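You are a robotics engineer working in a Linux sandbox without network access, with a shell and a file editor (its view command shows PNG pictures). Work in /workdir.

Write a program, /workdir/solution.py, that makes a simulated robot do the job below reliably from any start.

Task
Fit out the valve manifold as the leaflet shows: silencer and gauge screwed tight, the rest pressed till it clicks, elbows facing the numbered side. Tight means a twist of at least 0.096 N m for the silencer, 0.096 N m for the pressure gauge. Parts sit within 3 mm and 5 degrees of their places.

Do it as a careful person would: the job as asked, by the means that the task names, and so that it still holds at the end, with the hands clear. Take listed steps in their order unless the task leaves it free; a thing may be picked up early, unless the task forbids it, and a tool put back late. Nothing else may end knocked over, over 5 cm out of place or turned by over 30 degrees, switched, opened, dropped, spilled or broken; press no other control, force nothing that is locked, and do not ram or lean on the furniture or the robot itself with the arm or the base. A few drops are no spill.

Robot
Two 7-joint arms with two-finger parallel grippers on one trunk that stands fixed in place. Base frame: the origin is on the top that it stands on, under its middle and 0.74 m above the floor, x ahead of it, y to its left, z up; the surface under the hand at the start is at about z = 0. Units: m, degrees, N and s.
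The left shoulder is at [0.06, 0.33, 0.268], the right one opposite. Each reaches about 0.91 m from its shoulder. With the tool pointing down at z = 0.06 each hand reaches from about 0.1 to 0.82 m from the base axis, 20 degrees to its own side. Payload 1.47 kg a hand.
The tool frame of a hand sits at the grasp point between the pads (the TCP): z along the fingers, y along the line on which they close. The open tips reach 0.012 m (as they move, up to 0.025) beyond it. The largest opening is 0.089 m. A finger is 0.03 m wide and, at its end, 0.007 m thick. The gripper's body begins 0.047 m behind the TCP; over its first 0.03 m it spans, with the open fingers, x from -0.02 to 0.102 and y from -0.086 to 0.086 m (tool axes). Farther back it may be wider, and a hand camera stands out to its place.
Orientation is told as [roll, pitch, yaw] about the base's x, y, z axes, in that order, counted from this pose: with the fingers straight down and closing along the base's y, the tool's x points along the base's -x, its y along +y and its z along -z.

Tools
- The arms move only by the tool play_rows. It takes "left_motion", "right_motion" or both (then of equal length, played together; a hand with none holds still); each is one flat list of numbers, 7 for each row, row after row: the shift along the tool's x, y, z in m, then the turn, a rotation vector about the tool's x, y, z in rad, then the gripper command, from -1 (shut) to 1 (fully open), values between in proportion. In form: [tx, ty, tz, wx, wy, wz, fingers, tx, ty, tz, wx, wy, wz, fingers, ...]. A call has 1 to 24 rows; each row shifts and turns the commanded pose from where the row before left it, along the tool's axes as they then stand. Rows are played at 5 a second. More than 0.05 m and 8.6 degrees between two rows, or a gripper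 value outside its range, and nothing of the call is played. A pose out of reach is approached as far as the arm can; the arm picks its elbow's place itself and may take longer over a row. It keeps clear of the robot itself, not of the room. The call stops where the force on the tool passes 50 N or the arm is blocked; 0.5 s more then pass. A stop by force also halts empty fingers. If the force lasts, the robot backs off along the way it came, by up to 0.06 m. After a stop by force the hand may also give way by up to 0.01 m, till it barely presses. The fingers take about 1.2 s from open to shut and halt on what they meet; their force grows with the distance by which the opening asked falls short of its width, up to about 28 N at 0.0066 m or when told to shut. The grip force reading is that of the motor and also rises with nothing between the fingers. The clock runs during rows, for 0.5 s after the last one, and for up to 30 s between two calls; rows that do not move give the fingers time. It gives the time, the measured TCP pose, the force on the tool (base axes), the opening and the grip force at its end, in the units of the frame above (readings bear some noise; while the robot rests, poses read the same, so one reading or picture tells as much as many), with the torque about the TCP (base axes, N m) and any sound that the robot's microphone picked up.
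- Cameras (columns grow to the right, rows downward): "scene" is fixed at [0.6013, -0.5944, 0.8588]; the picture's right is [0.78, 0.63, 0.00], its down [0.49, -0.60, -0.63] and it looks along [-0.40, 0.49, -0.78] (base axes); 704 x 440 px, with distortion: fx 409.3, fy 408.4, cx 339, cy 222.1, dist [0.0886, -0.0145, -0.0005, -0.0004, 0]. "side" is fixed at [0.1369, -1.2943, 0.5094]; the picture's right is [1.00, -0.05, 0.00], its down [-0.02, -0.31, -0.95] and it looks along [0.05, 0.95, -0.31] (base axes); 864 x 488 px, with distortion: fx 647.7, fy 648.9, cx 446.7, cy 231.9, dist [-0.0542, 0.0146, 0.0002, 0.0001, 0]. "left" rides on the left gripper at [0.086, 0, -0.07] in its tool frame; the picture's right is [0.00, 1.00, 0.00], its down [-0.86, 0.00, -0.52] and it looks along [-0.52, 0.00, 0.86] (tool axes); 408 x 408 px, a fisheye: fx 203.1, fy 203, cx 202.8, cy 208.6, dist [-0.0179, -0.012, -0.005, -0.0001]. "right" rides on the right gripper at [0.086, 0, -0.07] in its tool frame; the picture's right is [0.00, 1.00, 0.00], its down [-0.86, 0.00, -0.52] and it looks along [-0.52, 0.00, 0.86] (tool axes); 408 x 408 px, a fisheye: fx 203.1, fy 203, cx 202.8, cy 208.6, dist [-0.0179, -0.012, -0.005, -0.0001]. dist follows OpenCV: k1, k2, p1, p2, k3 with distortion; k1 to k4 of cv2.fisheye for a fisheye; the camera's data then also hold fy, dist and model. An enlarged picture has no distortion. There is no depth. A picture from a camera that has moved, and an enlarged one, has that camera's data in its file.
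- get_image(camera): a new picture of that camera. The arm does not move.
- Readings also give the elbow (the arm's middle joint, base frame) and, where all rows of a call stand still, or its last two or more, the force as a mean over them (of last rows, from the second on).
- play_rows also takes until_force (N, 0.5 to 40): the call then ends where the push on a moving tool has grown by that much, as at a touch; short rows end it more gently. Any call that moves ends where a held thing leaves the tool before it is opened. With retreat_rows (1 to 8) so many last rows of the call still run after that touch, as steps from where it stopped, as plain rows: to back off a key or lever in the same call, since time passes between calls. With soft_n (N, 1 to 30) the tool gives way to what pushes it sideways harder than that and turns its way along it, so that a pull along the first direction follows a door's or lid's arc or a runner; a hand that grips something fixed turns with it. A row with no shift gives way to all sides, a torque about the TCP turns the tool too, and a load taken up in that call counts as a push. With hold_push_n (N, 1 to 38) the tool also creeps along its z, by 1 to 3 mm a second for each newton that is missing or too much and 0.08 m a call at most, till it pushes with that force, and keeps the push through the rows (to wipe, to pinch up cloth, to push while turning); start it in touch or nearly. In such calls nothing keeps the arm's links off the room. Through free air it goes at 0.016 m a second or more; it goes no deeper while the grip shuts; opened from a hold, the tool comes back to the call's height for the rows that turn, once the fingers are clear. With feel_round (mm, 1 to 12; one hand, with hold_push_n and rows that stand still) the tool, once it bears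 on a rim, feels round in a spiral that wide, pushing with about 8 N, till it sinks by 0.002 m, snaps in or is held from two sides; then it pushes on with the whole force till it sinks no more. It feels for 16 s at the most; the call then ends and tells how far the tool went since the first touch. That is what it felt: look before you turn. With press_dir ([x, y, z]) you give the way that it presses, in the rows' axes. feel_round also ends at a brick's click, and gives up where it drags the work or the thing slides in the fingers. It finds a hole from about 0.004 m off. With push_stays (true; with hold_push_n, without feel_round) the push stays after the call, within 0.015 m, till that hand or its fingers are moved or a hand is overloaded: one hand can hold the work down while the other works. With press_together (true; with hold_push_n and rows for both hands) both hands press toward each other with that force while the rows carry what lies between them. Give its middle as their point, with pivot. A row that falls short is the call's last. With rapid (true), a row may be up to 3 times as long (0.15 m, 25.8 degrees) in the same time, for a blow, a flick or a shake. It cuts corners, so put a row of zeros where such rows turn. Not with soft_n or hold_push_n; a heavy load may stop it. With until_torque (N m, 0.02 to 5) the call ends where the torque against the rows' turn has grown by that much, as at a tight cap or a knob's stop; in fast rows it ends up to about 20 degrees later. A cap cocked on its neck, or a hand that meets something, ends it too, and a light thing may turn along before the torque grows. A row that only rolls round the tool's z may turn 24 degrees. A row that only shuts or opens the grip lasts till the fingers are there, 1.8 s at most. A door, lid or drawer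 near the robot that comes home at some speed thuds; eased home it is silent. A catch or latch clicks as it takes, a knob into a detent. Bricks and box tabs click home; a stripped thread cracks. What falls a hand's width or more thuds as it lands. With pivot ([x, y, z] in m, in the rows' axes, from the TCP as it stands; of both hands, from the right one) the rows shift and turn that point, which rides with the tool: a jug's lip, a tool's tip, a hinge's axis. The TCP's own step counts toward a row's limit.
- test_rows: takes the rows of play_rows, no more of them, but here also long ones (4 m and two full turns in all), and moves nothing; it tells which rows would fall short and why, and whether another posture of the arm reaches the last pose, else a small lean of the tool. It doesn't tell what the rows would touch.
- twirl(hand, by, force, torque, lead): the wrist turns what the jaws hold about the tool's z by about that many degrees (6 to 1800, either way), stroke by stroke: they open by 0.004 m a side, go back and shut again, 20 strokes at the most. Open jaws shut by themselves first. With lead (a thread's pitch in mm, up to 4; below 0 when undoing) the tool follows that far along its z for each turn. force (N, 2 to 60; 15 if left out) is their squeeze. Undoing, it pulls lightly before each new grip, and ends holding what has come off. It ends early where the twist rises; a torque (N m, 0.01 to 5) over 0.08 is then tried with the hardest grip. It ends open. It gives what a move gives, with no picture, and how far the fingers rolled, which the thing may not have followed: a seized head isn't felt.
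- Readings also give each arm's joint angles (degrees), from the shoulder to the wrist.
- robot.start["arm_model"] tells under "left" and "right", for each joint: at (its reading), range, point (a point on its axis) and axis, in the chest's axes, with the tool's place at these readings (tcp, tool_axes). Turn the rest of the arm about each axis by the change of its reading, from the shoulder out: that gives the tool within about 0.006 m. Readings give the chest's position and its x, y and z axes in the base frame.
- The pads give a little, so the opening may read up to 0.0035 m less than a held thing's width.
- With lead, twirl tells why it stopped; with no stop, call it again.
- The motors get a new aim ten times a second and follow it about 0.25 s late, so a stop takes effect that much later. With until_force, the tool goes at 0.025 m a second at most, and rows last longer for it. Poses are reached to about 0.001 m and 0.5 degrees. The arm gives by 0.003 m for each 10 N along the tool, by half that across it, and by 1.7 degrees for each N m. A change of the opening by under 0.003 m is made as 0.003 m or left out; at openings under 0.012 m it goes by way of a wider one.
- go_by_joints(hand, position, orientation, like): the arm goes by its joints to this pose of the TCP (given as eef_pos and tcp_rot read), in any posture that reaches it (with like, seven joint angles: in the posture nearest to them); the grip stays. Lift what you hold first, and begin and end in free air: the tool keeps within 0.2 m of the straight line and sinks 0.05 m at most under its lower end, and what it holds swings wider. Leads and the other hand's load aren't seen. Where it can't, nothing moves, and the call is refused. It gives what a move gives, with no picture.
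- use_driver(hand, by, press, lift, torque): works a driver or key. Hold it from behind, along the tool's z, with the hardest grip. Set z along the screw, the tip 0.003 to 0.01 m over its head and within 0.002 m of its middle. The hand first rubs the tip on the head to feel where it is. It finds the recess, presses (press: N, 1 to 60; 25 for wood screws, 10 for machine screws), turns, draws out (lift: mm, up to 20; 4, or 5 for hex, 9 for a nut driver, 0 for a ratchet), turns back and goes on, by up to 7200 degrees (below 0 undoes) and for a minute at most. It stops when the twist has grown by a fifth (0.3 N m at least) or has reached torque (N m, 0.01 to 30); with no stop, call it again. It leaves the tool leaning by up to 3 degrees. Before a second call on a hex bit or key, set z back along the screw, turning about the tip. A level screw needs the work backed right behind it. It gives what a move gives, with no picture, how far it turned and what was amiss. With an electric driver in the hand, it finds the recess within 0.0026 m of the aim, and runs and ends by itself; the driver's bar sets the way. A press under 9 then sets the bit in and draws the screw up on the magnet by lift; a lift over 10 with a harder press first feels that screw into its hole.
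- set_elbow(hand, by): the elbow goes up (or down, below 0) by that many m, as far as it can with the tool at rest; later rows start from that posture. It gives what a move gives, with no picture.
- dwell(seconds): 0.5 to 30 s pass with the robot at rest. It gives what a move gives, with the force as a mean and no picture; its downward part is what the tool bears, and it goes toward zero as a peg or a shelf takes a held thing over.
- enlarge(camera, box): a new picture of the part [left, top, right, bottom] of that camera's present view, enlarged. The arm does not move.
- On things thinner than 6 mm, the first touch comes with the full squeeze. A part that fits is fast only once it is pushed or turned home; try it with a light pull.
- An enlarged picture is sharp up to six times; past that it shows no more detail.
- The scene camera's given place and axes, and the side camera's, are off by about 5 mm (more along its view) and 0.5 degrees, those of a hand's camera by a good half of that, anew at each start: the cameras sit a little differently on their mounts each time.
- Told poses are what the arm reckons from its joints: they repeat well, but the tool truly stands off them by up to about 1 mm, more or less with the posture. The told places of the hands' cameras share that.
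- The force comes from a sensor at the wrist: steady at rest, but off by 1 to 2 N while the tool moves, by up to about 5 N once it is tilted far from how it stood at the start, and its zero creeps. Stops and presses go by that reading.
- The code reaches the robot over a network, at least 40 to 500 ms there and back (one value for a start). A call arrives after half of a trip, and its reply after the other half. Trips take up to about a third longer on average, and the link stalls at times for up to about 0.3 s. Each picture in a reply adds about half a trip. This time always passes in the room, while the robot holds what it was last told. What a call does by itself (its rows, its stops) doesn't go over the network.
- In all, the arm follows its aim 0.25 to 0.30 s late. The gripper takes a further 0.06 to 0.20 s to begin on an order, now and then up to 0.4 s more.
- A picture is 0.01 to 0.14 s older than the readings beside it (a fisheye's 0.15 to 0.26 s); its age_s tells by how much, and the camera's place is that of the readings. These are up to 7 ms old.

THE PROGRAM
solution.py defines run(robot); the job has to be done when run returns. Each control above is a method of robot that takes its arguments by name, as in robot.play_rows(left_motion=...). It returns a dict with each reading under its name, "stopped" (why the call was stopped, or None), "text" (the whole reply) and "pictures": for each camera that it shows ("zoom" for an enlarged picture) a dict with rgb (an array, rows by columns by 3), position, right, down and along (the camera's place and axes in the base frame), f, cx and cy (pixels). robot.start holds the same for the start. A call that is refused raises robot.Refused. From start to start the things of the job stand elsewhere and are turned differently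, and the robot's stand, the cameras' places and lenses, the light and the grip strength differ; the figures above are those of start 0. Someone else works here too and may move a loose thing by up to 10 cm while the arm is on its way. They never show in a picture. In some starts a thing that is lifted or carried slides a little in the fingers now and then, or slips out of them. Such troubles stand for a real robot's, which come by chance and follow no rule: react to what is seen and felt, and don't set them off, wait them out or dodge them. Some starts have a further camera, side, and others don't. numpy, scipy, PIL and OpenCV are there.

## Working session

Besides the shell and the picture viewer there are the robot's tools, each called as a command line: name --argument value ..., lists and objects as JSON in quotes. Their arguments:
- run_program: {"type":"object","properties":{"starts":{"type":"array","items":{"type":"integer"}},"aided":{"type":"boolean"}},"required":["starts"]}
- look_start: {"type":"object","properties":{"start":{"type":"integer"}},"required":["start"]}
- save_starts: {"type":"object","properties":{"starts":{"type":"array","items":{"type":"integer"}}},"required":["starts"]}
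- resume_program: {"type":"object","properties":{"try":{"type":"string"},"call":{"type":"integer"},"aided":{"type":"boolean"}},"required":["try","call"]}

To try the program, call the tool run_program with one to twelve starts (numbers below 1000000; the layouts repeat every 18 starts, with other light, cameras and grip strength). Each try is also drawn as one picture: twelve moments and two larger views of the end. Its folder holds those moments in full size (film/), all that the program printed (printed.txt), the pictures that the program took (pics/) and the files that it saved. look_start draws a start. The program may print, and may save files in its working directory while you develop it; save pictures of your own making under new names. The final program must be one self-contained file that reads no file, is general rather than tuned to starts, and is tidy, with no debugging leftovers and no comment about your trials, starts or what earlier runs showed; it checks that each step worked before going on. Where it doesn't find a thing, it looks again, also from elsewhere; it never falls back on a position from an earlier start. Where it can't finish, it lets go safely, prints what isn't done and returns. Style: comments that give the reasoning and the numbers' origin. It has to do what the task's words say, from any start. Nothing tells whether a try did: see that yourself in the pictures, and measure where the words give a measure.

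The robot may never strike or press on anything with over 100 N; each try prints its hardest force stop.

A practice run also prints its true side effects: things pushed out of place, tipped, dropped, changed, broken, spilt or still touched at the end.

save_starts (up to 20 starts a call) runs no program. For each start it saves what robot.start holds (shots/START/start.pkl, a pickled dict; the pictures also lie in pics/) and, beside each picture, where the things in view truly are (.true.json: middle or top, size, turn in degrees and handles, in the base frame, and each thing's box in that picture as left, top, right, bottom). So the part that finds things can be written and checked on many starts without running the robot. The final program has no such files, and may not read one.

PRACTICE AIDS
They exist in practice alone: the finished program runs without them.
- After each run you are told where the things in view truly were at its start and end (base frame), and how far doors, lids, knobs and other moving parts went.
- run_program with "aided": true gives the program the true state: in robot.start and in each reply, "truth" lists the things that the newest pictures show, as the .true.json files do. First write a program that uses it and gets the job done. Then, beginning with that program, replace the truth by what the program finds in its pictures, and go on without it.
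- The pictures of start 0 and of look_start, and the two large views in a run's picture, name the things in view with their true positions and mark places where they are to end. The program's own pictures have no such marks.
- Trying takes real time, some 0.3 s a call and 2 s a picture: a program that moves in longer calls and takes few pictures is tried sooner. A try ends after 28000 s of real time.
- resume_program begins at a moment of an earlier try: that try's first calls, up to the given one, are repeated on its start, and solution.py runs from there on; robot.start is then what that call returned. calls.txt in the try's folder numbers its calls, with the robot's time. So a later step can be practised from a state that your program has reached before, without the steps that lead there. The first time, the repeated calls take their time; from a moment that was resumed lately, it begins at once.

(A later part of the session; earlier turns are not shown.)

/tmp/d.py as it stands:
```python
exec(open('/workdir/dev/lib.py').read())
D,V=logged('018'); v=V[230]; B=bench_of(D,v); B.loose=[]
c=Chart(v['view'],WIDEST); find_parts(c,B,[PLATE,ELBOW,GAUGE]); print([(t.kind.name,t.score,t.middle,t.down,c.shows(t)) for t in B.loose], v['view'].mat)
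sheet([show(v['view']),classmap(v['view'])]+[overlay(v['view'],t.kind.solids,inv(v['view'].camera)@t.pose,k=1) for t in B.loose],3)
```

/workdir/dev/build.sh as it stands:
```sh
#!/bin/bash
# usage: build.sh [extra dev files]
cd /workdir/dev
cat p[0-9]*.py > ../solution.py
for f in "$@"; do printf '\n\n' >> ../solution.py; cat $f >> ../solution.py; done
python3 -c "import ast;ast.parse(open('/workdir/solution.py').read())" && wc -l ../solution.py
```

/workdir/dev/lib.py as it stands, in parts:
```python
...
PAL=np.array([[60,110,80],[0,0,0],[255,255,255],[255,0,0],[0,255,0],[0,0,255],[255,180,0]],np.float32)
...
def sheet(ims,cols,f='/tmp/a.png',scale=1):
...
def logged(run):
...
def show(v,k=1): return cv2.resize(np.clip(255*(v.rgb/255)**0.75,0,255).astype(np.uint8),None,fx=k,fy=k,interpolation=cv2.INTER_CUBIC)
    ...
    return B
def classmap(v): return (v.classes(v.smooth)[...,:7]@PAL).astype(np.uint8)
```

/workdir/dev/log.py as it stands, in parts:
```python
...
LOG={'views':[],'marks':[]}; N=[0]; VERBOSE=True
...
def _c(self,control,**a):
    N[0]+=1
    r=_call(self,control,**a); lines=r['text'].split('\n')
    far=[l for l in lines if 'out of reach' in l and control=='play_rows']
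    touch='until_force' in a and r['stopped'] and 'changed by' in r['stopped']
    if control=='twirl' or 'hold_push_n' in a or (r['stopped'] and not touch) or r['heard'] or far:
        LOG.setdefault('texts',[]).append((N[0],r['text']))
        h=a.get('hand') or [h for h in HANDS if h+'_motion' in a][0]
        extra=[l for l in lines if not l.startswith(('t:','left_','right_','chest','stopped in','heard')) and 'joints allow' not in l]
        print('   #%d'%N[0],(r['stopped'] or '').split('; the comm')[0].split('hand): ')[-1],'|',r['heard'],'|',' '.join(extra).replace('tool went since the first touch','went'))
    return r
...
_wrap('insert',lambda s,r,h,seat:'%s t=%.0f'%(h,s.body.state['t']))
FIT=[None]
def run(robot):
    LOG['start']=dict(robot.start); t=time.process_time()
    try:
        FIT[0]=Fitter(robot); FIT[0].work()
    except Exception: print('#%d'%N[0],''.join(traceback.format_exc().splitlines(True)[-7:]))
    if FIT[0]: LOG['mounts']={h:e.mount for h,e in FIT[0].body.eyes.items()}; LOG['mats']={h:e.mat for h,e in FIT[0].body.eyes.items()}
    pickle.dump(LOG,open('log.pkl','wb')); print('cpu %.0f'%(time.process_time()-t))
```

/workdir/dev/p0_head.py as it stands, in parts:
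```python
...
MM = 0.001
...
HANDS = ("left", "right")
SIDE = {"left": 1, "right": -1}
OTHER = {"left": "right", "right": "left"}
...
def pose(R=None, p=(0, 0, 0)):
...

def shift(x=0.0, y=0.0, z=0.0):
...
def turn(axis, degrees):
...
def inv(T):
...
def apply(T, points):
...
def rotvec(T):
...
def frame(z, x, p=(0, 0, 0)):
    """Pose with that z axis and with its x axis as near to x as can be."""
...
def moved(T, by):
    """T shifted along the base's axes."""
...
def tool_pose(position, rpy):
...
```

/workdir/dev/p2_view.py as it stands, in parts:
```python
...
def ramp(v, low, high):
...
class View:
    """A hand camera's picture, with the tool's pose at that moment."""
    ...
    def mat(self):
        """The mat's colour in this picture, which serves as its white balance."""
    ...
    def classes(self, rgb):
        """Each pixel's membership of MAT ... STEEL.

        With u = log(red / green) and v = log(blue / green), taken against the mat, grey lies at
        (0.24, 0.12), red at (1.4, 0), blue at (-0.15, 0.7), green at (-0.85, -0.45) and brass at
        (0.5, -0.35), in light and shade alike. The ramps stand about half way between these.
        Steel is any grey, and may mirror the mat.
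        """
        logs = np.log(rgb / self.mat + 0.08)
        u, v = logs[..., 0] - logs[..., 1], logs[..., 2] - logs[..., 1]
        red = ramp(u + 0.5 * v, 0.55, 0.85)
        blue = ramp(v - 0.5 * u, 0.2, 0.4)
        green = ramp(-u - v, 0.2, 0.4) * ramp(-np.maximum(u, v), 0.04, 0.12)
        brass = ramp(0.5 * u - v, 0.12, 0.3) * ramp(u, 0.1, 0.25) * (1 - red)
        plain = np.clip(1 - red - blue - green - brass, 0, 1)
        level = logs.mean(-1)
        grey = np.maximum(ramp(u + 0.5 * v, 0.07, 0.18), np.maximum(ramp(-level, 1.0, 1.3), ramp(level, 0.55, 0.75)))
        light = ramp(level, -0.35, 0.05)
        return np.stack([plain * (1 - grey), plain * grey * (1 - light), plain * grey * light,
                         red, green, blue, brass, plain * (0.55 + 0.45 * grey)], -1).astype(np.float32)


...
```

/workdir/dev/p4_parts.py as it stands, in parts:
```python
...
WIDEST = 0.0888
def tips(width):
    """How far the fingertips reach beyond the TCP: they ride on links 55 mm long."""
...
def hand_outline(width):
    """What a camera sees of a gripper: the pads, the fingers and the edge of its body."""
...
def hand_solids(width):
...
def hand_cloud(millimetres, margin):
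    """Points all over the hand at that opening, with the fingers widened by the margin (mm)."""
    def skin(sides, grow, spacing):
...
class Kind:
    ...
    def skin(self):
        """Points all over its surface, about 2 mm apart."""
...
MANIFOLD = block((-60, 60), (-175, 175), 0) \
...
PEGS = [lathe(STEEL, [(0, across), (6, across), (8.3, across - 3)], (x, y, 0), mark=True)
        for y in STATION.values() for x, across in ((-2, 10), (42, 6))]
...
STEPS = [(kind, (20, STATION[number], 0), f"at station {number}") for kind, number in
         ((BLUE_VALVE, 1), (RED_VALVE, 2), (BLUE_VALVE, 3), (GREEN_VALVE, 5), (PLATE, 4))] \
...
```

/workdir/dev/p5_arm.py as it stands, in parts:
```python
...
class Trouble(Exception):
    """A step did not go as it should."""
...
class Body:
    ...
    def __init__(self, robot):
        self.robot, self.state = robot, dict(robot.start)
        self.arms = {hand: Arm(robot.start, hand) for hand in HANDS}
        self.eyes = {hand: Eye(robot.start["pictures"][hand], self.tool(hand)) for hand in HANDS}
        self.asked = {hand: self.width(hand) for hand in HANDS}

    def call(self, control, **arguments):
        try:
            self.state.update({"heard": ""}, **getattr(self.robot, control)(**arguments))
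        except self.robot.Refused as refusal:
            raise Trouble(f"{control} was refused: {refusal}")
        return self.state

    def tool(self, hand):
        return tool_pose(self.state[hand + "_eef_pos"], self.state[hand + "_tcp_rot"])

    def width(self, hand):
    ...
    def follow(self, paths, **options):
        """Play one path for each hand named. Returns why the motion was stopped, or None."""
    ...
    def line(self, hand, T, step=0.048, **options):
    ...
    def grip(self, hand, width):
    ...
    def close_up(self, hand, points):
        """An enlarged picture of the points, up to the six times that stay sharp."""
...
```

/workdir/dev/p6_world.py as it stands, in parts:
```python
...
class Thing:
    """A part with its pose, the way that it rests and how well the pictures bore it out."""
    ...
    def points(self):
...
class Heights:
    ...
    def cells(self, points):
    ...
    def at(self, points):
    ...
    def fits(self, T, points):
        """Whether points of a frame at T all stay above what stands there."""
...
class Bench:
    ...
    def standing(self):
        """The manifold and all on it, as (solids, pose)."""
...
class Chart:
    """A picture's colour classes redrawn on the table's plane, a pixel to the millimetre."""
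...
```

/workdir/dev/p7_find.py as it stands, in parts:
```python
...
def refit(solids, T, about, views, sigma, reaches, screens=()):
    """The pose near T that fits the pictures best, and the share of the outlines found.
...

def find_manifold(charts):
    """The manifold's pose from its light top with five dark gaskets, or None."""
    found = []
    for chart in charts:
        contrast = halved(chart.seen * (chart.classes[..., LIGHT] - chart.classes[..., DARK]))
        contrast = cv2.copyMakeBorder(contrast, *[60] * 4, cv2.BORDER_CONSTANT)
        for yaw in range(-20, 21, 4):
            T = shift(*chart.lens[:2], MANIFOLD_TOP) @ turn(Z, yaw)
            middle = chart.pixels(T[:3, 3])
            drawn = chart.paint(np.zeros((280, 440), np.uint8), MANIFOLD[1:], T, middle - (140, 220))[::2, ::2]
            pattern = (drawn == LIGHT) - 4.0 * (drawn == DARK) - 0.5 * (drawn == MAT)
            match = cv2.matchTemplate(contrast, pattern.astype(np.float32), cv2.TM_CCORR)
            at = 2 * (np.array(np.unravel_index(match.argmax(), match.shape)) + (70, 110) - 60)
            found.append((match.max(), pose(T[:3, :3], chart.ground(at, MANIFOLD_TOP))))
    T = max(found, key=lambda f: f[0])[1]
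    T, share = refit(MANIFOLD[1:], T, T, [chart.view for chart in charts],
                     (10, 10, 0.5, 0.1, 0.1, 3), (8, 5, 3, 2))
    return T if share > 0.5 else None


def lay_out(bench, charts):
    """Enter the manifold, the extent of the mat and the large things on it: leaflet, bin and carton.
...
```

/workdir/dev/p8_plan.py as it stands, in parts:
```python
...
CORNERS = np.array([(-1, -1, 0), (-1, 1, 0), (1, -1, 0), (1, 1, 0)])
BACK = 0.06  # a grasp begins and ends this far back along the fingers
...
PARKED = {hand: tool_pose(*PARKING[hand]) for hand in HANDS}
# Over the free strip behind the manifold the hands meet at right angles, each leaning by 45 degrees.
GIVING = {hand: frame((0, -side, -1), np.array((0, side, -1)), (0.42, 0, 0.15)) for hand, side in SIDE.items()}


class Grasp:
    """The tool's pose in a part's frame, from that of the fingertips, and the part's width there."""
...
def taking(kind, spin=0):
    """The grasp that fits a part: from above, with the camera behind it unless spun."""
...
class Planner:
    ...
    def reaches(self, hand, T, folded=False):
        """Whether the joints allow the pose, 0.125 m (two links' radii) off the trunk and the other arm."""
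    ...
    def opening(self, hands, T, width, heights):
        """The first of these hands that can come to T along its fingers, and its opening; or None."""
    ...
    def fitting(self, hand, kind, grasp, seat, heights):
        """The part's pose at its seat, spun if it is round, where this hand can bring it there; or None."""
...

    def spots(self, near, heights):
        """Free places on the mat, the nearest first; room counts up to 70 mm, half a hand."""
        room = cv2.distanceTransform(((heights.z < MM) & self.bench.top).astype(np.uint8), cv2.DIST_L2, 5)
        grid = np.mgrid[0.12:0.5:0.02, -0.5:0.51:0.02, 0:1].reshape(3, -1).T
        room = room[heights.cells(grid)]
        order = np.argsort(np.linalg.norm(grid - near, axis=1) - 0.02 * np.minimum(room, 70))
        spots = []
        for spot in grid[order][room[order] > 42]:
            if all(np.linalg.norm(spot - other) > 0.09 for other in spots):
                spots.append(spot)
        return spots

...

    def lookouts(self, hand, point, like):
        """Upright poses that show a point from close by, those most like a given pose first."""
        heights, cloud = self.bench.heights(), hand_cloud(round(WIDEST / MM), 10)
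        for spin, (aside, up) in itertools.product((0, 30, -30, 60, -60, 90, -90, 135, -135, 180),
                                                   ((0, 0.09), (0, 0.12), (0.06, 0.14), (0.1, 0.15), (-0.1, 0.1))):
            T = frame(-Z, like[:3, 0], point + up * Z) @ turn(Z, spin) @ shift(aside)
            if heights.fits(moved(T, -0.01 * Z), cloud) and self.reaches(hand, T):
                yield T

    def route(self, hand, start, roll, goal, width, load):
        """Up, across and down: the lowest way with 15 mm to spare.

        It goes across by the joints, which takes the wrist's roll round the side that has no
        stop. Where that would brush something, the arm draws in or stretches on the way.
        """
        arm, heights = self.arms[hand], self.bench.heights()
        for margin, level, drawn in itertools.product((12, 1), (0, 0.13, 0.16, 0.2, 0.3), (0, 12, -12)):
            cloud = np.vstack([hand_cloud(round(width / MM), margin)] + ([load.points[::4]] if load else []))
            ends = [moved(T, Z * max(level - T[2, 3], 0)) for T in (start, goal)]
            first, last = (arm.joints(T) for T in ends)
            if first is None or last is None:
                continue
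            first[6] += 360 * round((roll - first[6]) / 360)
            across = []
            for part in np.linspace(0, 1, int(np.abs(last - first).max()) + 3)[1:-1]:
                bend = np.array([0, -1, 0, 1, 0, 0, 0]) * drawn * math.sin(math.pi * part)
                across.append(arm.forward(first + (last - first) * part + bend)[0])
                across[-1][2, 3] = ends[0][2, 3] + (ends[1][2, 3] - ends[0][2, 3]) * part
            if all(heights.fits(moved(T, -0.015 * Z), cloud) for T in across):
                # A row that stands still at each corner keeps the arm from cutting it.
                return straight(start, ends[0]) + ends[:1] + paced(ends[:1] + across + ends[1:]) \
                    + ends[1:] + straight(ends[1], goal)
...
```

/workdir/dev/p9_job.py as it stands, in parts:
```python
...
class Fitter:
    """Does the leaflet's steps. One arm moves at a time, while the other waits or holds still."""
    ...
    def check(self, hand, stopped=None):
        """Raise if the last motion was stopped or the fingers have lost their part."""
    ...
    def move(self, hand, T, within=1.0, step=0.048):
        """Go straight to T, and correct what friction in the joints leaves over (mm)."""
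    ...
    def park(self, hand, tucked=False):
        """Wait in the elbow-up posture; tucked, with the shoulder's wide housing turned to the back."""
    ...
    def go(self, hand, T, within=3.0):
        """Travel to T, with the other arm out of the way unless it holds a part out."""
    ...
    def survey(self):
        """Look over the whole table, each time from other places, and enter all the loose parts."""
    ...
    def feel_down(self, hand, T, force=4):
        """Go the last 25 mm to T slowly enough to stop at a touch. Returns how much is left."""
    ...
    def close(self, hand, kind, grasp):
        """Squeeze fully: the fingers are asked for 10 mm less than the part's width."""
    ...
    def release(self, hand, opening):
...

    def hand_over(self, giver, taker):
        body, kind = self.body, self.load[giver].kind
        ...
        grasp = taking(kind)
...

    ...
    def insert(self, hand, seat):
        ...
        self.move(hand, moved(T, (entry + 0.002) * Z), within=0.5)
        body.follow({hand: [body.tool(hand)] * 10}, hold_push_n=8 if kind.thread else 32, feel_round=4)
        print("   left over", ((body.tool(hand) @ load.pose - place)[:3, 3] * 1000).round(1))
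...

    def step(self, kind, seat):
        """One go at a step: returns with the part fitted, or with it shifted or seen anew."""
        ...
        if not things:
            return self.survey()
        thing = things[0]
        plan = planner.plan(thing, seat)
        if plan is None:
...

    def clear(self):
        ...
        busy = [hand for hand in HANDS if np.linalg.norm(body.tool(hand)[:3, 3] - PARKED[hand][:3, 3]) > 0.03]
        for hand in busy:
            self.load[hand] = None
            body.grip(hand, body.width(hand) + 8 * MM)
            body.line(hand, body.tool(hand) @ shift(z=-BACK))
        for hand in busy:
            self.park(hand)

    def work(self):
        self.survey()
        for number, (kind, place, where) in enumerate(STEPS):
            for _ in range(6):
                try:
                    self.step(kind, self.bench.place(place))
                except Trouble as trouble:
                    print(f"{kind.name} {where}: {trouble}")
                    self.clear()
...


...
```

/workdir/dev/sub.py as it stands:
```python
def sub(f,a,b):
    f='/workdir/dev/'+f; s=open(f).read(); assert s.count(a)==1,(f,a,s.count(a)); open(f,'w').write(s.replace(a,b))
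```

View /tmp/a.png

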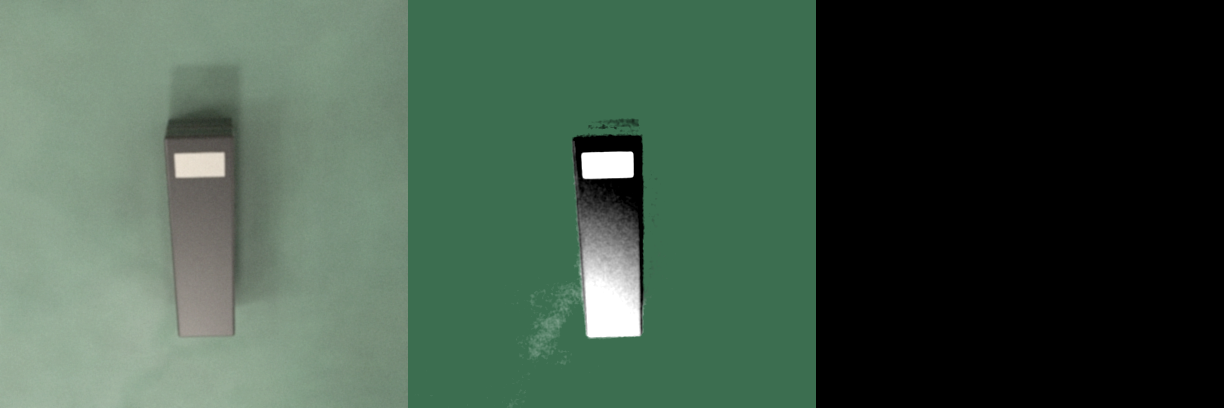

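```bash
cd /workdir; python3 - <<'E'
exec(open('/workdir/dev/sub.py').read())
sub('p2_view.py','''        light = ramp(level, -0.35, 0.05)
        return np.stack([plain * (1 - grey), plain * grey * (1 - light), plain * grey * light,
''','''        dark = np.maximum(grey * (1 - ramp(level, 0.0, 0.4)), 0.7 * ramp(-level, 0.4, 0.9))
        return np.stack([plain * (1 - grey), plain * dark, plain * grey * ramp(level, -0.35, 0.05),
''')
sub('p2_view.py','''        Steel is any grey, and may mirror the mat.
''','''        Steel is any grey. It may mirror the mat, and so may black, which glare makes as bright as that.
''')
sub('p8_plan.py','(0, 12, -12)):','(0, 15, -15, 30, 45)):')
sub('p9_job.py','hold_push_n=8 if kind.thread else 32','hold_push_n=8 if kind.thread else 24')
sub('lib.py',"def classmap(v): return (v.classes(v.smooth)[...,:7]@PAL).astype(np.uint8)","def classmap(v):\n    c=v.classes(v.smooth)[...,:7]; return (c@PAL/np.maximum(c.sum(-1,keepdims=True),1)).astype(np.uint8)")
E
python3 /tmp/d.py; python3 dev/t_find.py 18 48 46 47 > /tmp/o1 2>&1 & python3 dev/t_find.py 50 51 53 >/tmp/o2 2>&1; wait; cat /tmp/o1 /tmp/o2 | grep -v "lean\|\[\]" ; dev/build.sh log.py; cat > dev/resume.py <<'E'
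def _resume(F,n,run):
    D=pickle.load(open(run,'rb')); v=[v for v in D['views'] if v['n']<=n][-1]
E
rm dev/resume.py
```

```text
[('blanking plate', np.float64(0.5386726936713361), array([0.45666005, 0.45743707, 0.00894906]), array([-0., -0., -1.]), np.True_)] [103.82122  128.27722  106.253876]
== 18 [299.7  30.8  31.6] [3.5 0.7 0.6] 11.4
   12 blu 0.80 1mm r0|gre 0.87 1mm r0|blu 0.56 5mm r0|bla 0.59 1mm r0|red 0.78 2mm r0|elb 0.58 2mm r0|sto 0.81 2mm r0|gau 0.52 1mm r0|sil 0.82 2mm r0|elb 0.47 3mm r0|elb 0.52 3mm r0|elb 0.46 0mm r0
== 48 [251.4 179.7  31.8] [2.2 0.4 0.6] 10.9
   12 blu 0.86 3mm r0|gre 0.79 2mm r0|bla 0.52 3mm r0|red 0.84 2mm r0|sto 0.81 3mm r0|elb 0.64 1mm r0|blu 0.82 1mm r0|gau 0.56 1mm r0|elb 0.59 2mm r0|sil 0.85 4mm r0|elb 0.47 1mm r0|elb 0.43 2mm r0
   MISSED [('supply carton', [0.675, -0.33, 0.05])]
== 46 [301.  130.6  31.8] [2.6 0.5 0.5] 10.2
   12 gre 0.81 4mm r0|blu 0.86 2mm r0|bla 0.61 1mm r0|red 0.83 2mm r0|elb 0.59 3mm r0|elb 0.48 1mm r0|elb 0.50 1mm r0|blu 0.82 2mm r0|sil 0.87 3mm r0|gau 0.46 2mm r2|sto 0.67 3mm r0|elb 0.47 1mm r0
== 47 [ 248.1 -119.2   31.9] [1.3 0.4 0.4] 8.6
   12 elb 0.60 3mm r0|elb 0.50 3mm r0|elb 0.53 3mm r0|gre 0.86 2mm r0|bla 0.59 2mm r0|gau 0.66 3mm r0|sil 0.77 3mm r0|sto 0.79 4mm r0|blu 0.82 1mm r0|blu 0.84 1mm r0|red 0.82 3mm r0|elb 0.56 4mm r0
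    silencer [ 0.151 -0.276  0.01 ] NO PLAN 0.4s
== 50 [250.7  81.5  31.8] [3.6 0.5 0.7] 8.4
   12 blu 0.78 2mm r0|blu 0.81 1mm r0|gre 0.58 2mm r0|sto 0.80 2mm r0|bla 0.55 3mm r0|sil 0.92 3mm r0|elb 0.71 1mm r0|red 0.85 1mm r0|gau 0.64 3mm r0|elb 0.68 5mm r0|elb 0.45 3mm r0|elb 0.57 3mm r0
== 51 [ 248.8 -220.1   31.6] [1.8 0.5 0.5] 12.1
   12 gau 0.72 2mm r1|elb 0.67 1mm r0|sto 0.75 1mm r0|blu 0.82 0mm r0|elb 0.57 1mm r0|elb 0.52 3mm r0|sil 0.85 3mm r0|elb 0.28 7mm r0|gre 0.70 1mm r0|blu 0.86 0mm r0|bla 0.65 1mm r0|red 0.83 1mm r0
== 53 [251.  178.7  31.8] [2.7 0.5 0.7] 9.1
   12 red 0.79 2mm r0|blu 0.68 2mm r0|gre 0.78 0mm r0|blu 0.84 1mm r0|bla 0.57 1mm r0|elb 0.51 1mm r0|gau 0.57 2mm r1|sto 0.78 1mm r0|sil 0.89 2mm r0|elb 0.66 2mm r0|elb 0.48 1mm r0|elb 0.45 1mm r0
    stopper [0.092 0.026 0.007] NO PLAN 0.3s
1425 ../solution.py
```

```bash
cd /workdir; python3 - <<'E'
exec(open('/workdir/dev/sub.py').read())
s=open('/workdir/dev/log.py').read()
a=s.index('FIT=[None]')
s=s[:a]+'''FIT=[None]
class _Proxy:
    def __init__(s,robot,start): s._r=robot; s.start=start
    def __getattr__(s,k): return getattr(s._r,k)
def _resumed(robot):
    import glob
    run,n=open('/workdir/dev/RESUME').read().split(); n=int(n); N[0]=n
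    D=pickle.load(open(glob.glob('/workdir/runs/%s*/log.pkl'%run)[-1],'rb')); K={k.name:k for k,_,_ in STEPS}
    F=Fitter(_Proxy(robot,D['start'])); F.body.state.update(robot.start); LOG['start']=D['start']
    for h,e in F.body.eyes.items(): e.mount=D['mounts'][h]; e.mat=D['mats'][h]; F.body.asked[h]=F.body.width(h)
    first=[v for v in D['views'] if v['who']=='survey' and v['pic'].get('model')=='fisheye'][:8]; LOG['views']+=first
    v=([v for v in D['views'] if v['n']>n]+D['views'][-1:])[0]; B=F.bench; B.manifold=v['manifold']; F.surveys=1
    lay_out(B,[Chart(View(w['pic'],w['tool'],F.body.eyes[w['h']]),WIDEST) for w in first])
    B.fitted=[Thing(K[k],T) for k,T in v['fitted']]; B.loose=[Thing(K[k],T,d,s) for k,T,d,s in v['loose']]
    return F
def run(robot):
    LOG['start']=dict(robot.start); t=time.process_time()
    try:
        FIT[0]=_resumed(robot) if robot.start['t']>1 else Fitter(robot); FIT[0].work()
    except Exception: print('#%d'%N[0],''.join(traceback.format_exc().splitlines(True)[-7:]))
    if FIT[0]: LOG['mounts']={h:e.mount for h,e in FIT[0].body.eyes.items()}; LOG['mats']={h:e.mat for h,e in FIT[0].body.eyes.items()}
    pickle.dump(LOG,open('log.pkl','wb')); print('cpu %.0f'%(time.process_time()-t))
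'''
open('/workdir/dev/log.py','w').write(s)
sub('p9_job.py','''        self.survey()
        for number, (kind, place, where) in enumerate(STEPS):
''','''        for number, (kind, place, where) in enumerate(STEPS):
            if number < len(self.bench.fitted):
                continue
            if self.bench.manifold is None:
                self.survey()
''')
E
echo "018 227" > dev/RESUME; dev/build.sh log.py
```

```text
1442 ../solution.py
```

resume_program --try "018_start19" --call 227 --aided true

```text
start 19: the program ran to its end; ended at 1177 s after 340 calls; force stops 1, the hardest at 50 N; side effects: none; picture: runs/019_start19/film.png
truly, at the start (base frame, m): solenoid valve middle [0.264, 0.325, 0.01], turned -72.0 degrees; solenoid valve middle [0.161, 0.446, 0.01], turned 17.0 degrees; solenoid valve middle [0.433, 0.262, 0.01], turned 130.0 degrees; blanking plate middle [0.457, 0.457, 0.009], turned -76.0 degrees; solenoid valve middle [0.458, 0.126, 0.01], turned 98.0 degrees; elbow fitting middle [0.171, 0.075, 0.007], turned 97.0 degrees; elbow fitting middle [0.547, -0.317, 0.007], turned 22.0 degrees; elbow fitting middle [0.203, -0.366, 0.007], turned 40.0 degrees; elbow fitting middle [0.457, -0.045, 0.007], turned 122.0 degrees; port stopper middle [0.203, 0.02, 0.007], turned 46.0 degrees; pressure gauge middle [0.41, -0.131, 0.02], turned -70.0 degrees; silencer middle [0.219, -0.021, 0.008], turned 143.0 degrees; leaflet middle [0.65, -0.063, 0.133], turned -91.0 degrees
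truly, at the end (base frame, m): solenoid valve middle [0.32, 0.12, 0.055], turned -90.0 degrees; solenoid valve middle [0.32, 0.075, 0.055], turned -90.0 degrees; solenoid valve middle [0.319, 0.03, 0.056], turned -90.0 degrees; blanking plate middle [0.32, -0.015, 0.041], turned -90.0 degrees; solenoid valve middle [0.32, -0.06, 0.055], turned -90.0 degrees; elbow fitting middle [0.248, 0.12, 0.045], turned -90.0 degrees; elbow fitting middle [0.557, 0.069, 0.022], turned 174.0 degrees; elbow fitting middle [0.247, 0.03, 0.044], turned -90.0 degrees; elbow fitting middle [0.248, 0.075, 0.044], turned -89.0 degrees; port stopper middle [0.203, 0.02, 0.007], turned 46.0 degrees; pressure gauge middle [0.41, -0.131, 0.02], turned -70.0 degrees; silencer middle [0.219, -0.021, 0.008], turned 143.0 degrees; undrilled tube middle [0.39, 1.05, 0.03], turned -90.0 degrees; undrilled tube middle [0.45, 1.05, 0.03], turned -90.0 degrees
.0 
   aim 0.77 0.48 [-0.7  0.2 -0.8] [-0.   0.4  0.1] [-0.   0.7 -0. ]
   #239 it sank and bears again, or is held from two sides | snap | the left went: [-0.0005, -0.0003, -0.0067] stops so far: 1, the hardest at 50 N
   left over [-0.5 -0.2 -1.2]
#235-242 insert left t=508
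#242-244 look left elbow -> [170.4  74.8   7.1] 0.47
#244-251 pick w 8.0 of 8.0 
   pass 0.66 [0.4 0.3 1.1] [0.1 0.  0.1]
   aim 0.71 0.80 [ 0.6 -0.  -0.8] [ 0. -1.  0.] [ 0.1 -0.2 -0.1]
   #272  |  | the right went: [0.0, -0.0008, 0.0] stops so far: 1, the hardest at 50 N
   left over [ 0.4 -0.4  1.5]
#265-276 insert right t=590
#276-278 look right elbow -> [ 546.6 -317.1    7. ] 0.53
#278-285 pick w 8.0 of 8.0 
   pass 0.13 [ 0.1  3.4 -0.9] [5.3 0.  0. ]
elbow in port 2: the left hand met something on its way to the elbow
   #298  | thud | stops so far: 1, the hardest at 50 N
#302-322 survey elb0.4 elb0.2 elb0.1 gau0.7 elb0.6 sto0.7 sil0.8 elb0.1 gau0.1 elb0.5
#322-324 look right elbow -> [456.8 -45.9   7. ] 0.51
#324-331 pick w 8.0 of 8.0 
   pass 0.63 [ 0.2 -0.7 -0.3] [-0.1 -0.   0.4]
   aim 0.78 0.82 [ 0.2 -0.1  0. ] [-0.2 -0.6 -0.1] [-0.2 -0.  -0. ]
   #352 it sank and bears again, or is held from two sides | snap | the left went: [-0.001, -0.0002, -0.0012] stops so far: 1, the hardest at 50 N
   left over [0.7 0.3 0.2]
#346-355 insert left t=756
#355-358 look left elbow -> [ 203.1 -365.8    7. ] 0.50
#358-365 pick w 28.8 of 28.8 aside
#372-374 look left elbow -> [ 199.5 -360.6    7. ] 0.45
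#374-381 pick w 8.0 of 8.0 
   pass 0.54 [ 0.2  0.6 -0.4] [ 0.2 -0.   0.1]
   aim 0.69 0.73 [-0.5 -0.3 -0.8] [-0.2 -0.4 -0.1] [-0.1 -0.2 -0.1]
   #406 it sank and bears again, or is held from two sides | snap | the right went: [0.0002, -0.0006, -0.0137] stops so far: 1, the hardest at 50 N
   left over [ 0.5 -0.3  0.2]
#399-409 insert right t=861
elbow in port 5: no grasp is free on the elbow
#413-433 survey gau0.6 elb0.2 elb0.2 sil0.9 sto0.7 elb0.2 elb0.1
elbow in port 5: no grasp is free on the elbow
#437-464 survey gau0.6 elb0.1 sil0.8 sto0.7 elb0.1 elb0.2
elbow in port 5: no grasp is free on the elbow
#468-488 survey elb0.2 gau0.7 sto0.7 sil0.8 gau0.1
elbow in port 5: no grasp is free on the elbow
#492-512 survey gau0.6 elb0.2 elb0.3 sil0.9 sto0.7 elb0.1
elbow in port 5: no grasp is free on the elbow
#516-539 survey elb0.2 gau0.6 elb0.2 elb0.2 sil0.6 sto0.7 elb0.1
elbow in port 5: no grasp is free on the elbow
#543-567 survey elb0.1 elb0.2 gau0.7 elb0.1 sto0.7 elb0.2 sil0.8 gau0.1
cpu 83
```

```bash
cd /workdir; cat > /tmp/d.py <<'E'
exec(open('/workdir/dev/lib.py').read())
D,V=logged('019'); ns=[n for n,v in V.items() if 250<n<356 and v['who']!='survey']; print([(n,V[n]['who'][0]) for n in ns])
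print([l for l in dict(D['texts'])[272].split('\n') if l.startswith(('right','t:','the','stop'))])
ims=[show(V[n]['view']) for n in ns]
sheet(ims[:12],6,scale=0.62)
E
python3 /tmp/d.py; sed -n 270,273p runs/019_start19/calls.txt
```

```text
[(255, 'h'), (256, 'h'), (268, 'a'), (276, 'i'), (278, 'l'), (289, 'h'), (290, 'h'), (324, 'l'), (336, 'h'), (337, 'h'), (348, 'a'), (355, 'i')]
['t: 586.7', 'right_eef_pos: [0.2514, 0.1193, 0.0696]', 'right_tcp_rot: [-0.2, -1.0, 179.5]', 'right_contact_force: [-3.5, 2.8, 6.9]', 'right_mean force: [-0.43, -1.15, 7.44]', 'right_torque: [0.08, 0.04, 0.03]', 'right_grip_width: 0.014', 'right_grasp_force: 26.6', 'right_joint angles: [18.7, 26.1, 49.6, 122.4, -27.4, 43.7, 86.4]', 'right_elbow: [0.1981, -0.2408, 0.5159]', "right joints allow a turn about the tool's z of: [100.0, -290.0]", 'the right tool went since the first touch: [0.0, -0.0008, 0.0]', 'stops so far: 1, the hardest at 50 N']
270 567.5 s play_rows
271 568.4 s play_rows
272 586.7 s play_rows
273 588.4 s play_rows
```

View /tmp/a.png

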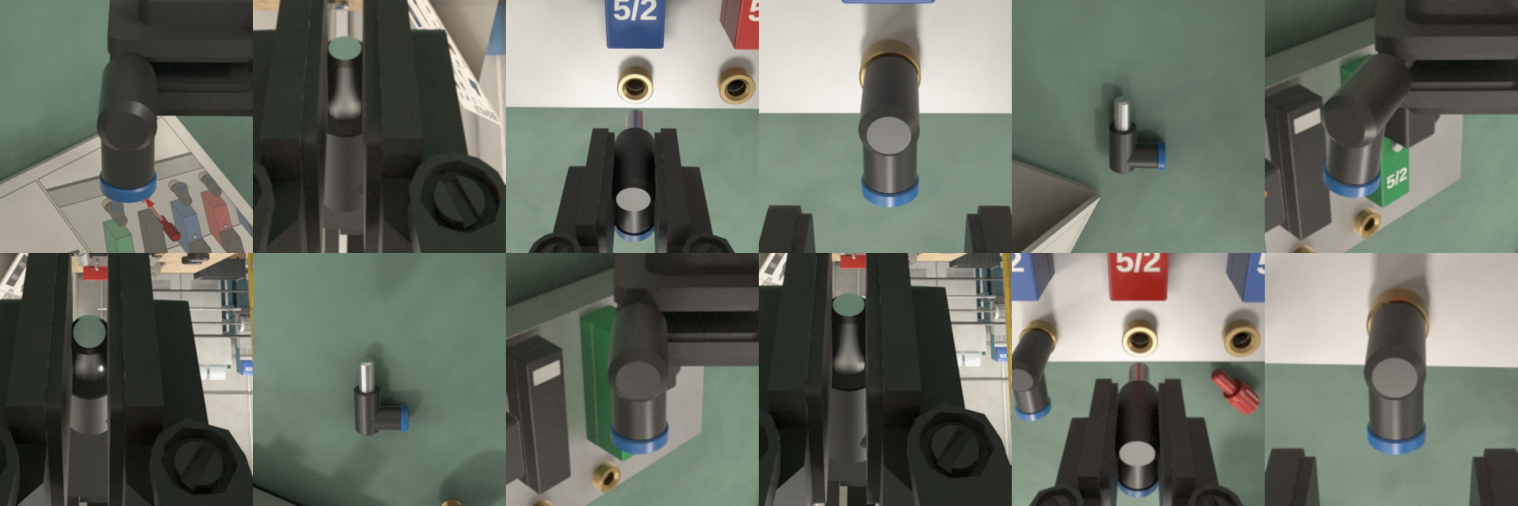

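```bash
cd /workdir; python3 - <<'E'
exec(open('/workdir/dev/sub.py').read())
sub('p5_arm.py','''            self.state.update({"heard": ""}, **getattr(self.robot, control)(**arguments))
''','''            reply = getattr(self.robot, control)(**arguments)
''')
sub('p5_arm.py','''{refusal}")
        return self.state
''','''{refusal}")
        self.state.update(reply)
        self.heard += str(reply.get("heard", ""))
        return reply
''')
sub('p5_arm.py','''for hand in HANDS}

    def call''','''for hand in HANDS}
        self.heard = ""

    def call''')
sub('log.py',"r['heard'] or far","r.get('heard') or far")
sub('log.py',"'|',r['heard'],","'|',r.get('heard',''),")
sub('log.py',"'stopped in','heard')","'stopped in','heard','stops so')")
sub('p8_plan.py','''# Over the free strip behind the manifold the hands meet at right angles, each leaning by 45 degrees.
GIVING = {hand: frame((0, -side, -1), np.array((0, side, -1)), (0.42, 0, 0.15)) for hand, side in SIDE.items()}
''','')
sub('p8_plan.py','''        room = cv2.distanceTransform(((heights.z < MM) & self.bench.top).astype(np.uint8), cv2.DIST_L2, 5)
        grid = np.mgrid[0.12:0.5:0.02, -0.5:0.51:0.02, 0:1].reshape(3, -1).T
        room = room[heights.cells(grid)]
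        order = np.argsort(np.linalg.norm(grid - near, axis=1) - 0.02 * np.minimum(room, 70))
        spots = []
        for spot in grid[order][room[order] > 42]:
''','''        grid = np.mgrid[0.12:0.5:0.02, -0.5:0.51:0.02, 0:1].reshape(3, -1).T
        room = self.room(grid, heights)
        order = np.argsort(np.linalg.norm(grid - near, axis=1) - 20 * np.minimum(room, 0.07))
        spots = []
        for spot in grid[order][room[order] > 0.042]:
''')
sub('p8_plan.py','''    def spots(self''','''    def room(self, points, heights):
        """How far the bare mat stretches round each point."""
        bare = (heights.z < MM) & self.bench.top
        return cv2.distanceTransform(bare.astype(np.uint8), cv2.DIST_L2, 5)[heights.cells(points)] * MM

    def spots(self''')
sub('p8_plan.py','''    def lookouts(''','''    def laying(self, hand, load, width, near):
        """An upright pose in which the hand can leave its load on the mat."""
        heights = self.bench.heights()
        lowest = max(load.points[:, 2].max(), tips(width) + MM)
        for spot, yaw in itertools.product(self.spots(near, heights), (180, 90, -90, 0)):
            T = tool_pose(spot + lowest * Z, (0, 0, yaw))
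            if self.opening([hand], T, width, heights):
                return T
        raise Trouble(f"there is no free place for the {load.kind.name}")

    def meeting(self, giver, taker_on_giver):
        """The giver's pose for a handover, where the hands meet at right angles, each leaning by 45 degrees.

        It is low and over open mat, so that a part which slips stays where it can be picked up.
        """
        heights, side = self.bench.heights(), SIDE[giver]
        sites = np.mgrid[0.3:0.47:0.04, -0.32:0.33:0.08, 0.09:0.16:0.03].reshape(3, -1).T
        cost = sites[:, 2] + 0.1 * np.abs(sites[:, 1]) - np.minimum(self.room(sites, self.bench.fixed), 0.12)
        for site in sites[np.argsort(cost)]:
            T = frame((0, -side, -1), np.array((0, side, -1)), site)
            poses = [(hand, P @ shift(z=-back)) for back in (0, BACK)
                     for hand, P in ((giver, T), (OTHER[giver], T @ taker_on_giver))]
            if all(heights.fits(moved(P, -0.02 * Z), hand_cloud(round(WIDEST / MM), 12)) and self.reaches(hand, P)
                   for hand, P in poses):
                return T
        raise Trouble("there is no room for the hands to meet")

    def lookouts(''')
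s=open('/workdir/dev/p9_job.py').read()
a=s.index('    def hand_over'); b=s.index('    def step(')
s=s[:a]+'''    def lay_down(self, hand):
        """Leave what a hand holds on the mat, to be picked up afresh."""
        body = self.body
        T = self.planner.laying(hand, self.load[hand], body.width(hand), body.tool(hand)[:3, 3])
        self.go(hand, moved(T, BACK * Z))
        self.feel_down(hand, T, force=3)
        self.release(hand, body.width(hand) + 12 * MM)

    def hand_over(self, giver, taker):
        body, load = self.body, self.load[giver]
        kind, grasp = load.kind, taking(load.kind)
        self.go(giver, self.planner.meeting(giver, load.pose @ grasp.tool), within=1)
        part = body.tool(giver) @ load.pose
        body.asked[taker] = WIDEST
        self.go(taker, part @ grasp.tool @ shift(z=-BACK), within=1)
        # The giver's pads centre the part along its x; between them it may have slid and swung.
        view = body.close_up(taker, apply(part, kind.middle + 1.6 * (kind.points - kind.middle)))
        pinch = part @ shift(z=max(kind.give[0], 8 * MM))
        seen, share = refit_swung(kind.solids, part, pinch, X, view, (0.7, 3, 2, 6, 0.5, 0.5),
                                  [(hand_outline(body.width(giver)), body.tool(giver))])
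        _, across, up = apply(inv(pinch) @ seen @ inv(part), pinch[:3, 3]) * (share > 0.4)
        print("   pass %.2f %.1f %.1f" % (share, across * 1000, up * 1000), np.degrees(rotvec(inv(part) @ seen)).round(1), part[:3, 3].round(2))
        part = part @ shift(0, across, up)
        # Fingers that come 15 mm wide on either side set a swung part straight as they close.
        body.grip(taker, min(grasp.width + 30 * MM, 0.056))
        if self.feel_down(taker, part @ shift(z=max(-up - MM, 0)) @ grasp.tool) > 4 * MM:
            raise Trouble(f"the {taker} hand met something on its way to the {kind.name}")
        self.close(taker, kind, grasp)
        self.load[taker].pose[2, 3] = (inv(body.tool(taker)) @ part)[2, 3]
        self.release(giver, WIDEST)
        self.park(giver)

    def aim(self, hand, place):
        """From one picture of both, where the part's place truly is and how it sits in the fingers."""
        body, bench, load, tool = self.body, self.bench, self.load[hand], self.body.tool(hand)
        near = apply(place, load.kind.middle * (1, 1, 0)) + 0.04 * CORNERS
        view = body.close_up(hand, np.vstack([near, apply(tool, load.points)]))
        fingers = (hand_solids(body.width(hand))[:6], tool)
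        part, share = refit_swung(load.kind.solids, tool @ load.pose, tool @ shift(z=0.015), Y, view,
                                  (2, 0.5, 1, 0.5, 1.5, 0.5), [fingers])
        manifold, share2 = refit(MANIFOLD[1:] + PEGS, bench.manifold, place, [view],
                                 (2, 2, 0.3, 0.1, 0.1, 0.5), (12, 8, 4, 2),
                                 [fingers, (load.kind.solids, part)] + bench.standing()[1:])
        print("   aim %.2f %.2f" % (share, share2), (apply(inv(tool @ load.pose), part[:3, 3]) * 1000).round(1),
              np.degrees(rotvec(inv(tool @ load.pose) @ part)).round(1),
              ((manifold @ inv(bench.manifold) @ place - place)[:3, 3] * 1000).round(1))
        if share < 0.35 or abs(part[2, 2]) < math.cos(math.radians(10)):
            raise Trouble(f"the {load.kind.name} sits askew in the fingers")
        load.pose = inv(tool) @ part
        return manifold @ inv(bench.manifold) @ place if share2 > 0.3 else place

    def push(self, hand, place, force, **options):
        """Push along the fingers with that force. Returns how far the part still stands above its place."""
        self.body.follow({hand: [self.body.tool(hand)] * 12}, hold_push_n=force, **options)
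        self.check(hand)
        print("   left over", force, options, ((self.body.tool(hand) @ self.load[hand].pose - place)[:3, 3] * 1000).round(1))
        return (self.body.tool(hand) @ self.load[hand].pose - place)[2, 3]

    def insert(self, hand, seat):
        body, load = self.body, self.load[hand]
        kind = load.kind
        grasp = Grasp(inv(load.pose) @ shift(z=tips(body.width(hand))), body.width(hand))
        place = self.planner.fitting(hand, kind, grasp, seat, self.bench.heights())
        entry = self.bench.fixed.at(apply(place, kind.skin[kind.skin[:, 2] < MM] * 1.5)).max() - seat[2, 3]
        self.go(hand, moved(place, (entry + 0.02) * Z) @ inv(load.pose), within=1)
        place = self.aim(hand, place)
        self.move(hand, moved(place, (entry + 0.002) * Z) @ inv(load.pose), within=0.5)
        body.heard = ""
        if self.push(hand, place, 8) > entry - 3 * MM:
            self.push(hand, place, 8 if kind.thread else 14, feel_round=4)
        if kind.thread:
            for _ in range(3):
                body.call("twirl", hand=hand, by=1080, force=25, torque=0.15, lead=1.3)
                print("   left over", ((body.tool(hand) @ load.pose - place)[:3, 3] * 1000).round(1))
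                body.close_up(hand, apply(place, kind.middle + 1.5 * (kind.points - kind.middle)))
        else:
            for force in (14, 20, 28, 38):
                if "snap" not in body.heard:
                    self.push(hand, place, force)
        self.release(hand, grasp.width + 12 * MM)
        body.close_up(hand, apply(place, kind.middle + 1.5 * (kind.points - kind.middle)))
        self.bench.fitted.append(Thing(kind, place))

'''+s[b:]
s=s.replace('''        for hand in busy:
            self.load[hand] = None
            body.grip(hand, body.width(hand) + 8 * MM)
            body.line(hand, body.tool(hand) @ shift(z=-BACK))
        for hand in busy:
            self.park(hand)
''','''        for hand in sorted(busy, key=lambda hand: self.load[hand] is not None):
            if not self.load[hand]:
                body.grip(hand, body.width(hand) + 8 * MM)
            body.line(hand, body.tool(hand) @ shift(z=-BACK))
            if self.load[hand]:
                self.lay_down(hand)
            self.park(hand)
''')
open('/workdir/dev/p9_job.py','w').write(s)
sub('p7_find.py','''def find_manifold(''','''def refit_swung(solids, T, pinch, axis, view, sigma, screens):
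    """Refit a held part; where that goes badly, also as if it had swung between the pads."""
    best = (T, 0.0)
    for swing in (0, 8, -8, 16, -16, 25, -25):
        if best[1] < 0.6:
            start = pinch @ turn(axis, swing) @ inv(pinch) @ T
            found, share = refit(solids, start, pinch, [view], sigma, (16, 10, 6, 3, 2), screens)
            best = max(best, (found, share - 0.1 * bool(swing)), key=lambda result: result[1])
    return best


def find_manifold(''')
E
dev/build.sh log.py;  echo "019 242" > dev/RESUME
```

```text
1508 ../solution.py
```

resume_program --try "019_start19" --call 242 --aided true

```text
start 19: the program ran to its end; ended at 1315 s after 295 calls; force stops 0; side effects: none; picture: runs/020_start19/film.png
truly, at the start (base frame, m): solenoid valve middle [0.264, 0.325, 0.01], turned -72.0 degrees; solenoid valve middle [0.161, 0.446, 0.01], turned 17.0 degrees; solenoid valve middle [0.433, 0.262, 0.01], turned 130.0 degrees; blanking plate middle [0.457, 0.457, 0.009], turned -76.0 degrees; solenoid valve middle [0.458, 0.126, 0.01], turned 98.0 degrees; elbow fitting middle [0.171, 0.075, 0.007], turned 97.0 degrees; elbow fitting middle [0.547, -0.317, 0.007], turned 22.0 degrees; elbow fitting middle [0.203, -0.366, 0.007], turned 40.0 degrees; elbow fitting middle [0.457, -0.045, 0.007], turned 122.0 degrees; port stopper middle [0.203, 0.02, 0.007], turned 46.0 degrees; pressure gauge middle [0.41, -0.131, 0.02], turned -70.0 degrees; silencer middle [0.219, -0.021, 0.008], turned 143.0 degrees; leaflet middle [0.65, -0.063, 0.133], turned -91.0 degrees
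truly, at the end (base frame, m): solenoid valve middle [0.32, 0.12, 0.055], turned -90.0 degrees; solenoid valve middle [0.32, 0.075, 0.055], turned -90.0 degrees; solenoid valve middle [0.319, 0.03, 0.056], turned -90.0 degrees; blanking plate middle [0.32, -0.015, 0.041], turned -90.0 degrees; solenoid valve middle [0.32, -0.06, 0.055], turned -90.0 degrees; elbow fitting middle [0.248, 0.12, 0.044], turned -91.0 degrees; elbow fitting middle [0.248, 0.075, 0.044], turned -89.0 degrees; elbow fitting middle [0.247, 0.03, 0.044], turned -90.0 degrees; elbow fitting middle [0.248, -0.06, 0.044], turned -89.0 degrees; port stopper middle [0.255, -0.015, 0.04], turned -96.0 degrees; pressure gauge middle [0.3, 0.178, 0.044], turned -67.0 degrees; silencer middle [0.3, -0.118, 0.046], turned 180.0 degrees; undrilled tube middle [0.39, 1.05, 0.03], turned -90.0 degrees; undrilled tube middle [0.45, 1.05, 0.03], turned -90.0 degrees

   #408  |  | 
   left over 8 {} [ 0.5  0.1 13.5]
   #409 it sank and bears again, or is held from two sides |  | the left went: [-0.0008, 0.001, -0.0123]
   left over 14 {'feel_round': 4} [ 0.  -0.1  1.4]
   #410  |  | 
   left over 14 {} [ 0.4 -0.3  1.1]
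   #411  |  | 
   left over 20 {} [ 0.4 -0.4  1. ]
   #412  | snap | 
   left over 28 {} [ 0.4 -0.2  0.1]
#401-416 insert left t=866
#416-418 look left stopper -> [203.2  20.1   7.4] 0.76
#418-424 pick w 14.0 of 14.8 aside
#431-433 look left stopper -> [158.7  60.3   7.4] 0.79
#433-439 pick w 8.0 of 8.0 
   pass 0.83 0.6 -0.2 [ 0.1 -0.   0. ] [0.46 0.07 0.08]
   aim 0.60 0.90 [-0.2  0.1 -0.2] [0.  0.7 0. ] [-0.5 -0.2 -0. ]
   #465  |  | 
   left over 8 {} [-0.2  0.3  0. ]
   #466  |  | 
   left over 14 {} [-0.2  0.3 -0.2]
   #467  |  | 
   left over 20 {} [ 0.3  0.5 -0.7]
   #468  | snap | 
   left over 28 {} [ 1.1 -0.  -4.3]
#455-471 insert right t=981
#471-475 look left silencer -> [164.1 -42.6   9.7] 0.71
#475-480 pick w 19.1 of 18.5 
   pass 0.84 0.5 0.9 [-1.9  0.2 -0. ] [0.46 0.07 0.08]
   aim 0.88 0.65 [-0.5 -0.2 -0.2] [-0.6  0.3 -0. ] [ 0.  -0.2  0. ]
   #502  |  | 
   left over 8 {} [ 0.1 -0.1  4.4]
   #503  |  | fingers rolled: 1060.0 strokes: 7
   left over [1.1 0.6 1.3]
   #505 the twist at the wrist rose to the torque asked for |  | fingers rolled: 10.0 strokes: 2 stopped: the twist at the wrist rose to the torque asked for
   left over [ 0.2 -0.2  0.7]
   #507 the twist at the wrist rose to the torque asked for |  | fingers rolled: 1.0 strokes: 2 stopped: the twist at the wrist rose to the torque asked for
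   left over [ 0.7 -0.3  0.5]
#496-511 insert right t=1156
#511-513 look right gauge -> [ 409.7 -131.2   19.8] 0.49
#513-518 pick w 40.0 of 40.0 
   aim 0.55 0.62 [-1.3 -0.  -1.5] [ 0.   2.2 -0. ] [ 0.3 -0.  -0.1]
   #524  |  | 
   left over 8 {} [0.4 1.1 7.5]
   #525 it sank and bears again, or is held from two sides |  | the right went: [-0.0017, -0.0014, -0.004]
   left over 8 {'feel_round': 4} [-1.1  0.3  3.5]
   #526  |  | fingers rolled: 1020.0 strokes: 7
   left over [2.7 2.3 0.5]
   #528 the twist at the wrist rose to the torque asked for |  | fingers rolled: 30.0 strokes: 2 stopped: the twist at the wrist rose to the torque asked for
   left over [ 1.4 -0.   1. ]
   #530 the twist at the wrist rose to the torque asked for |  | fingers rolled: 1.0 strokes: 2 stopped: the twist at the wrist rose to the torque asked for
   left over [1.5 0.1 1.1]
#518-534 insert right t=1305
cpu 18
```

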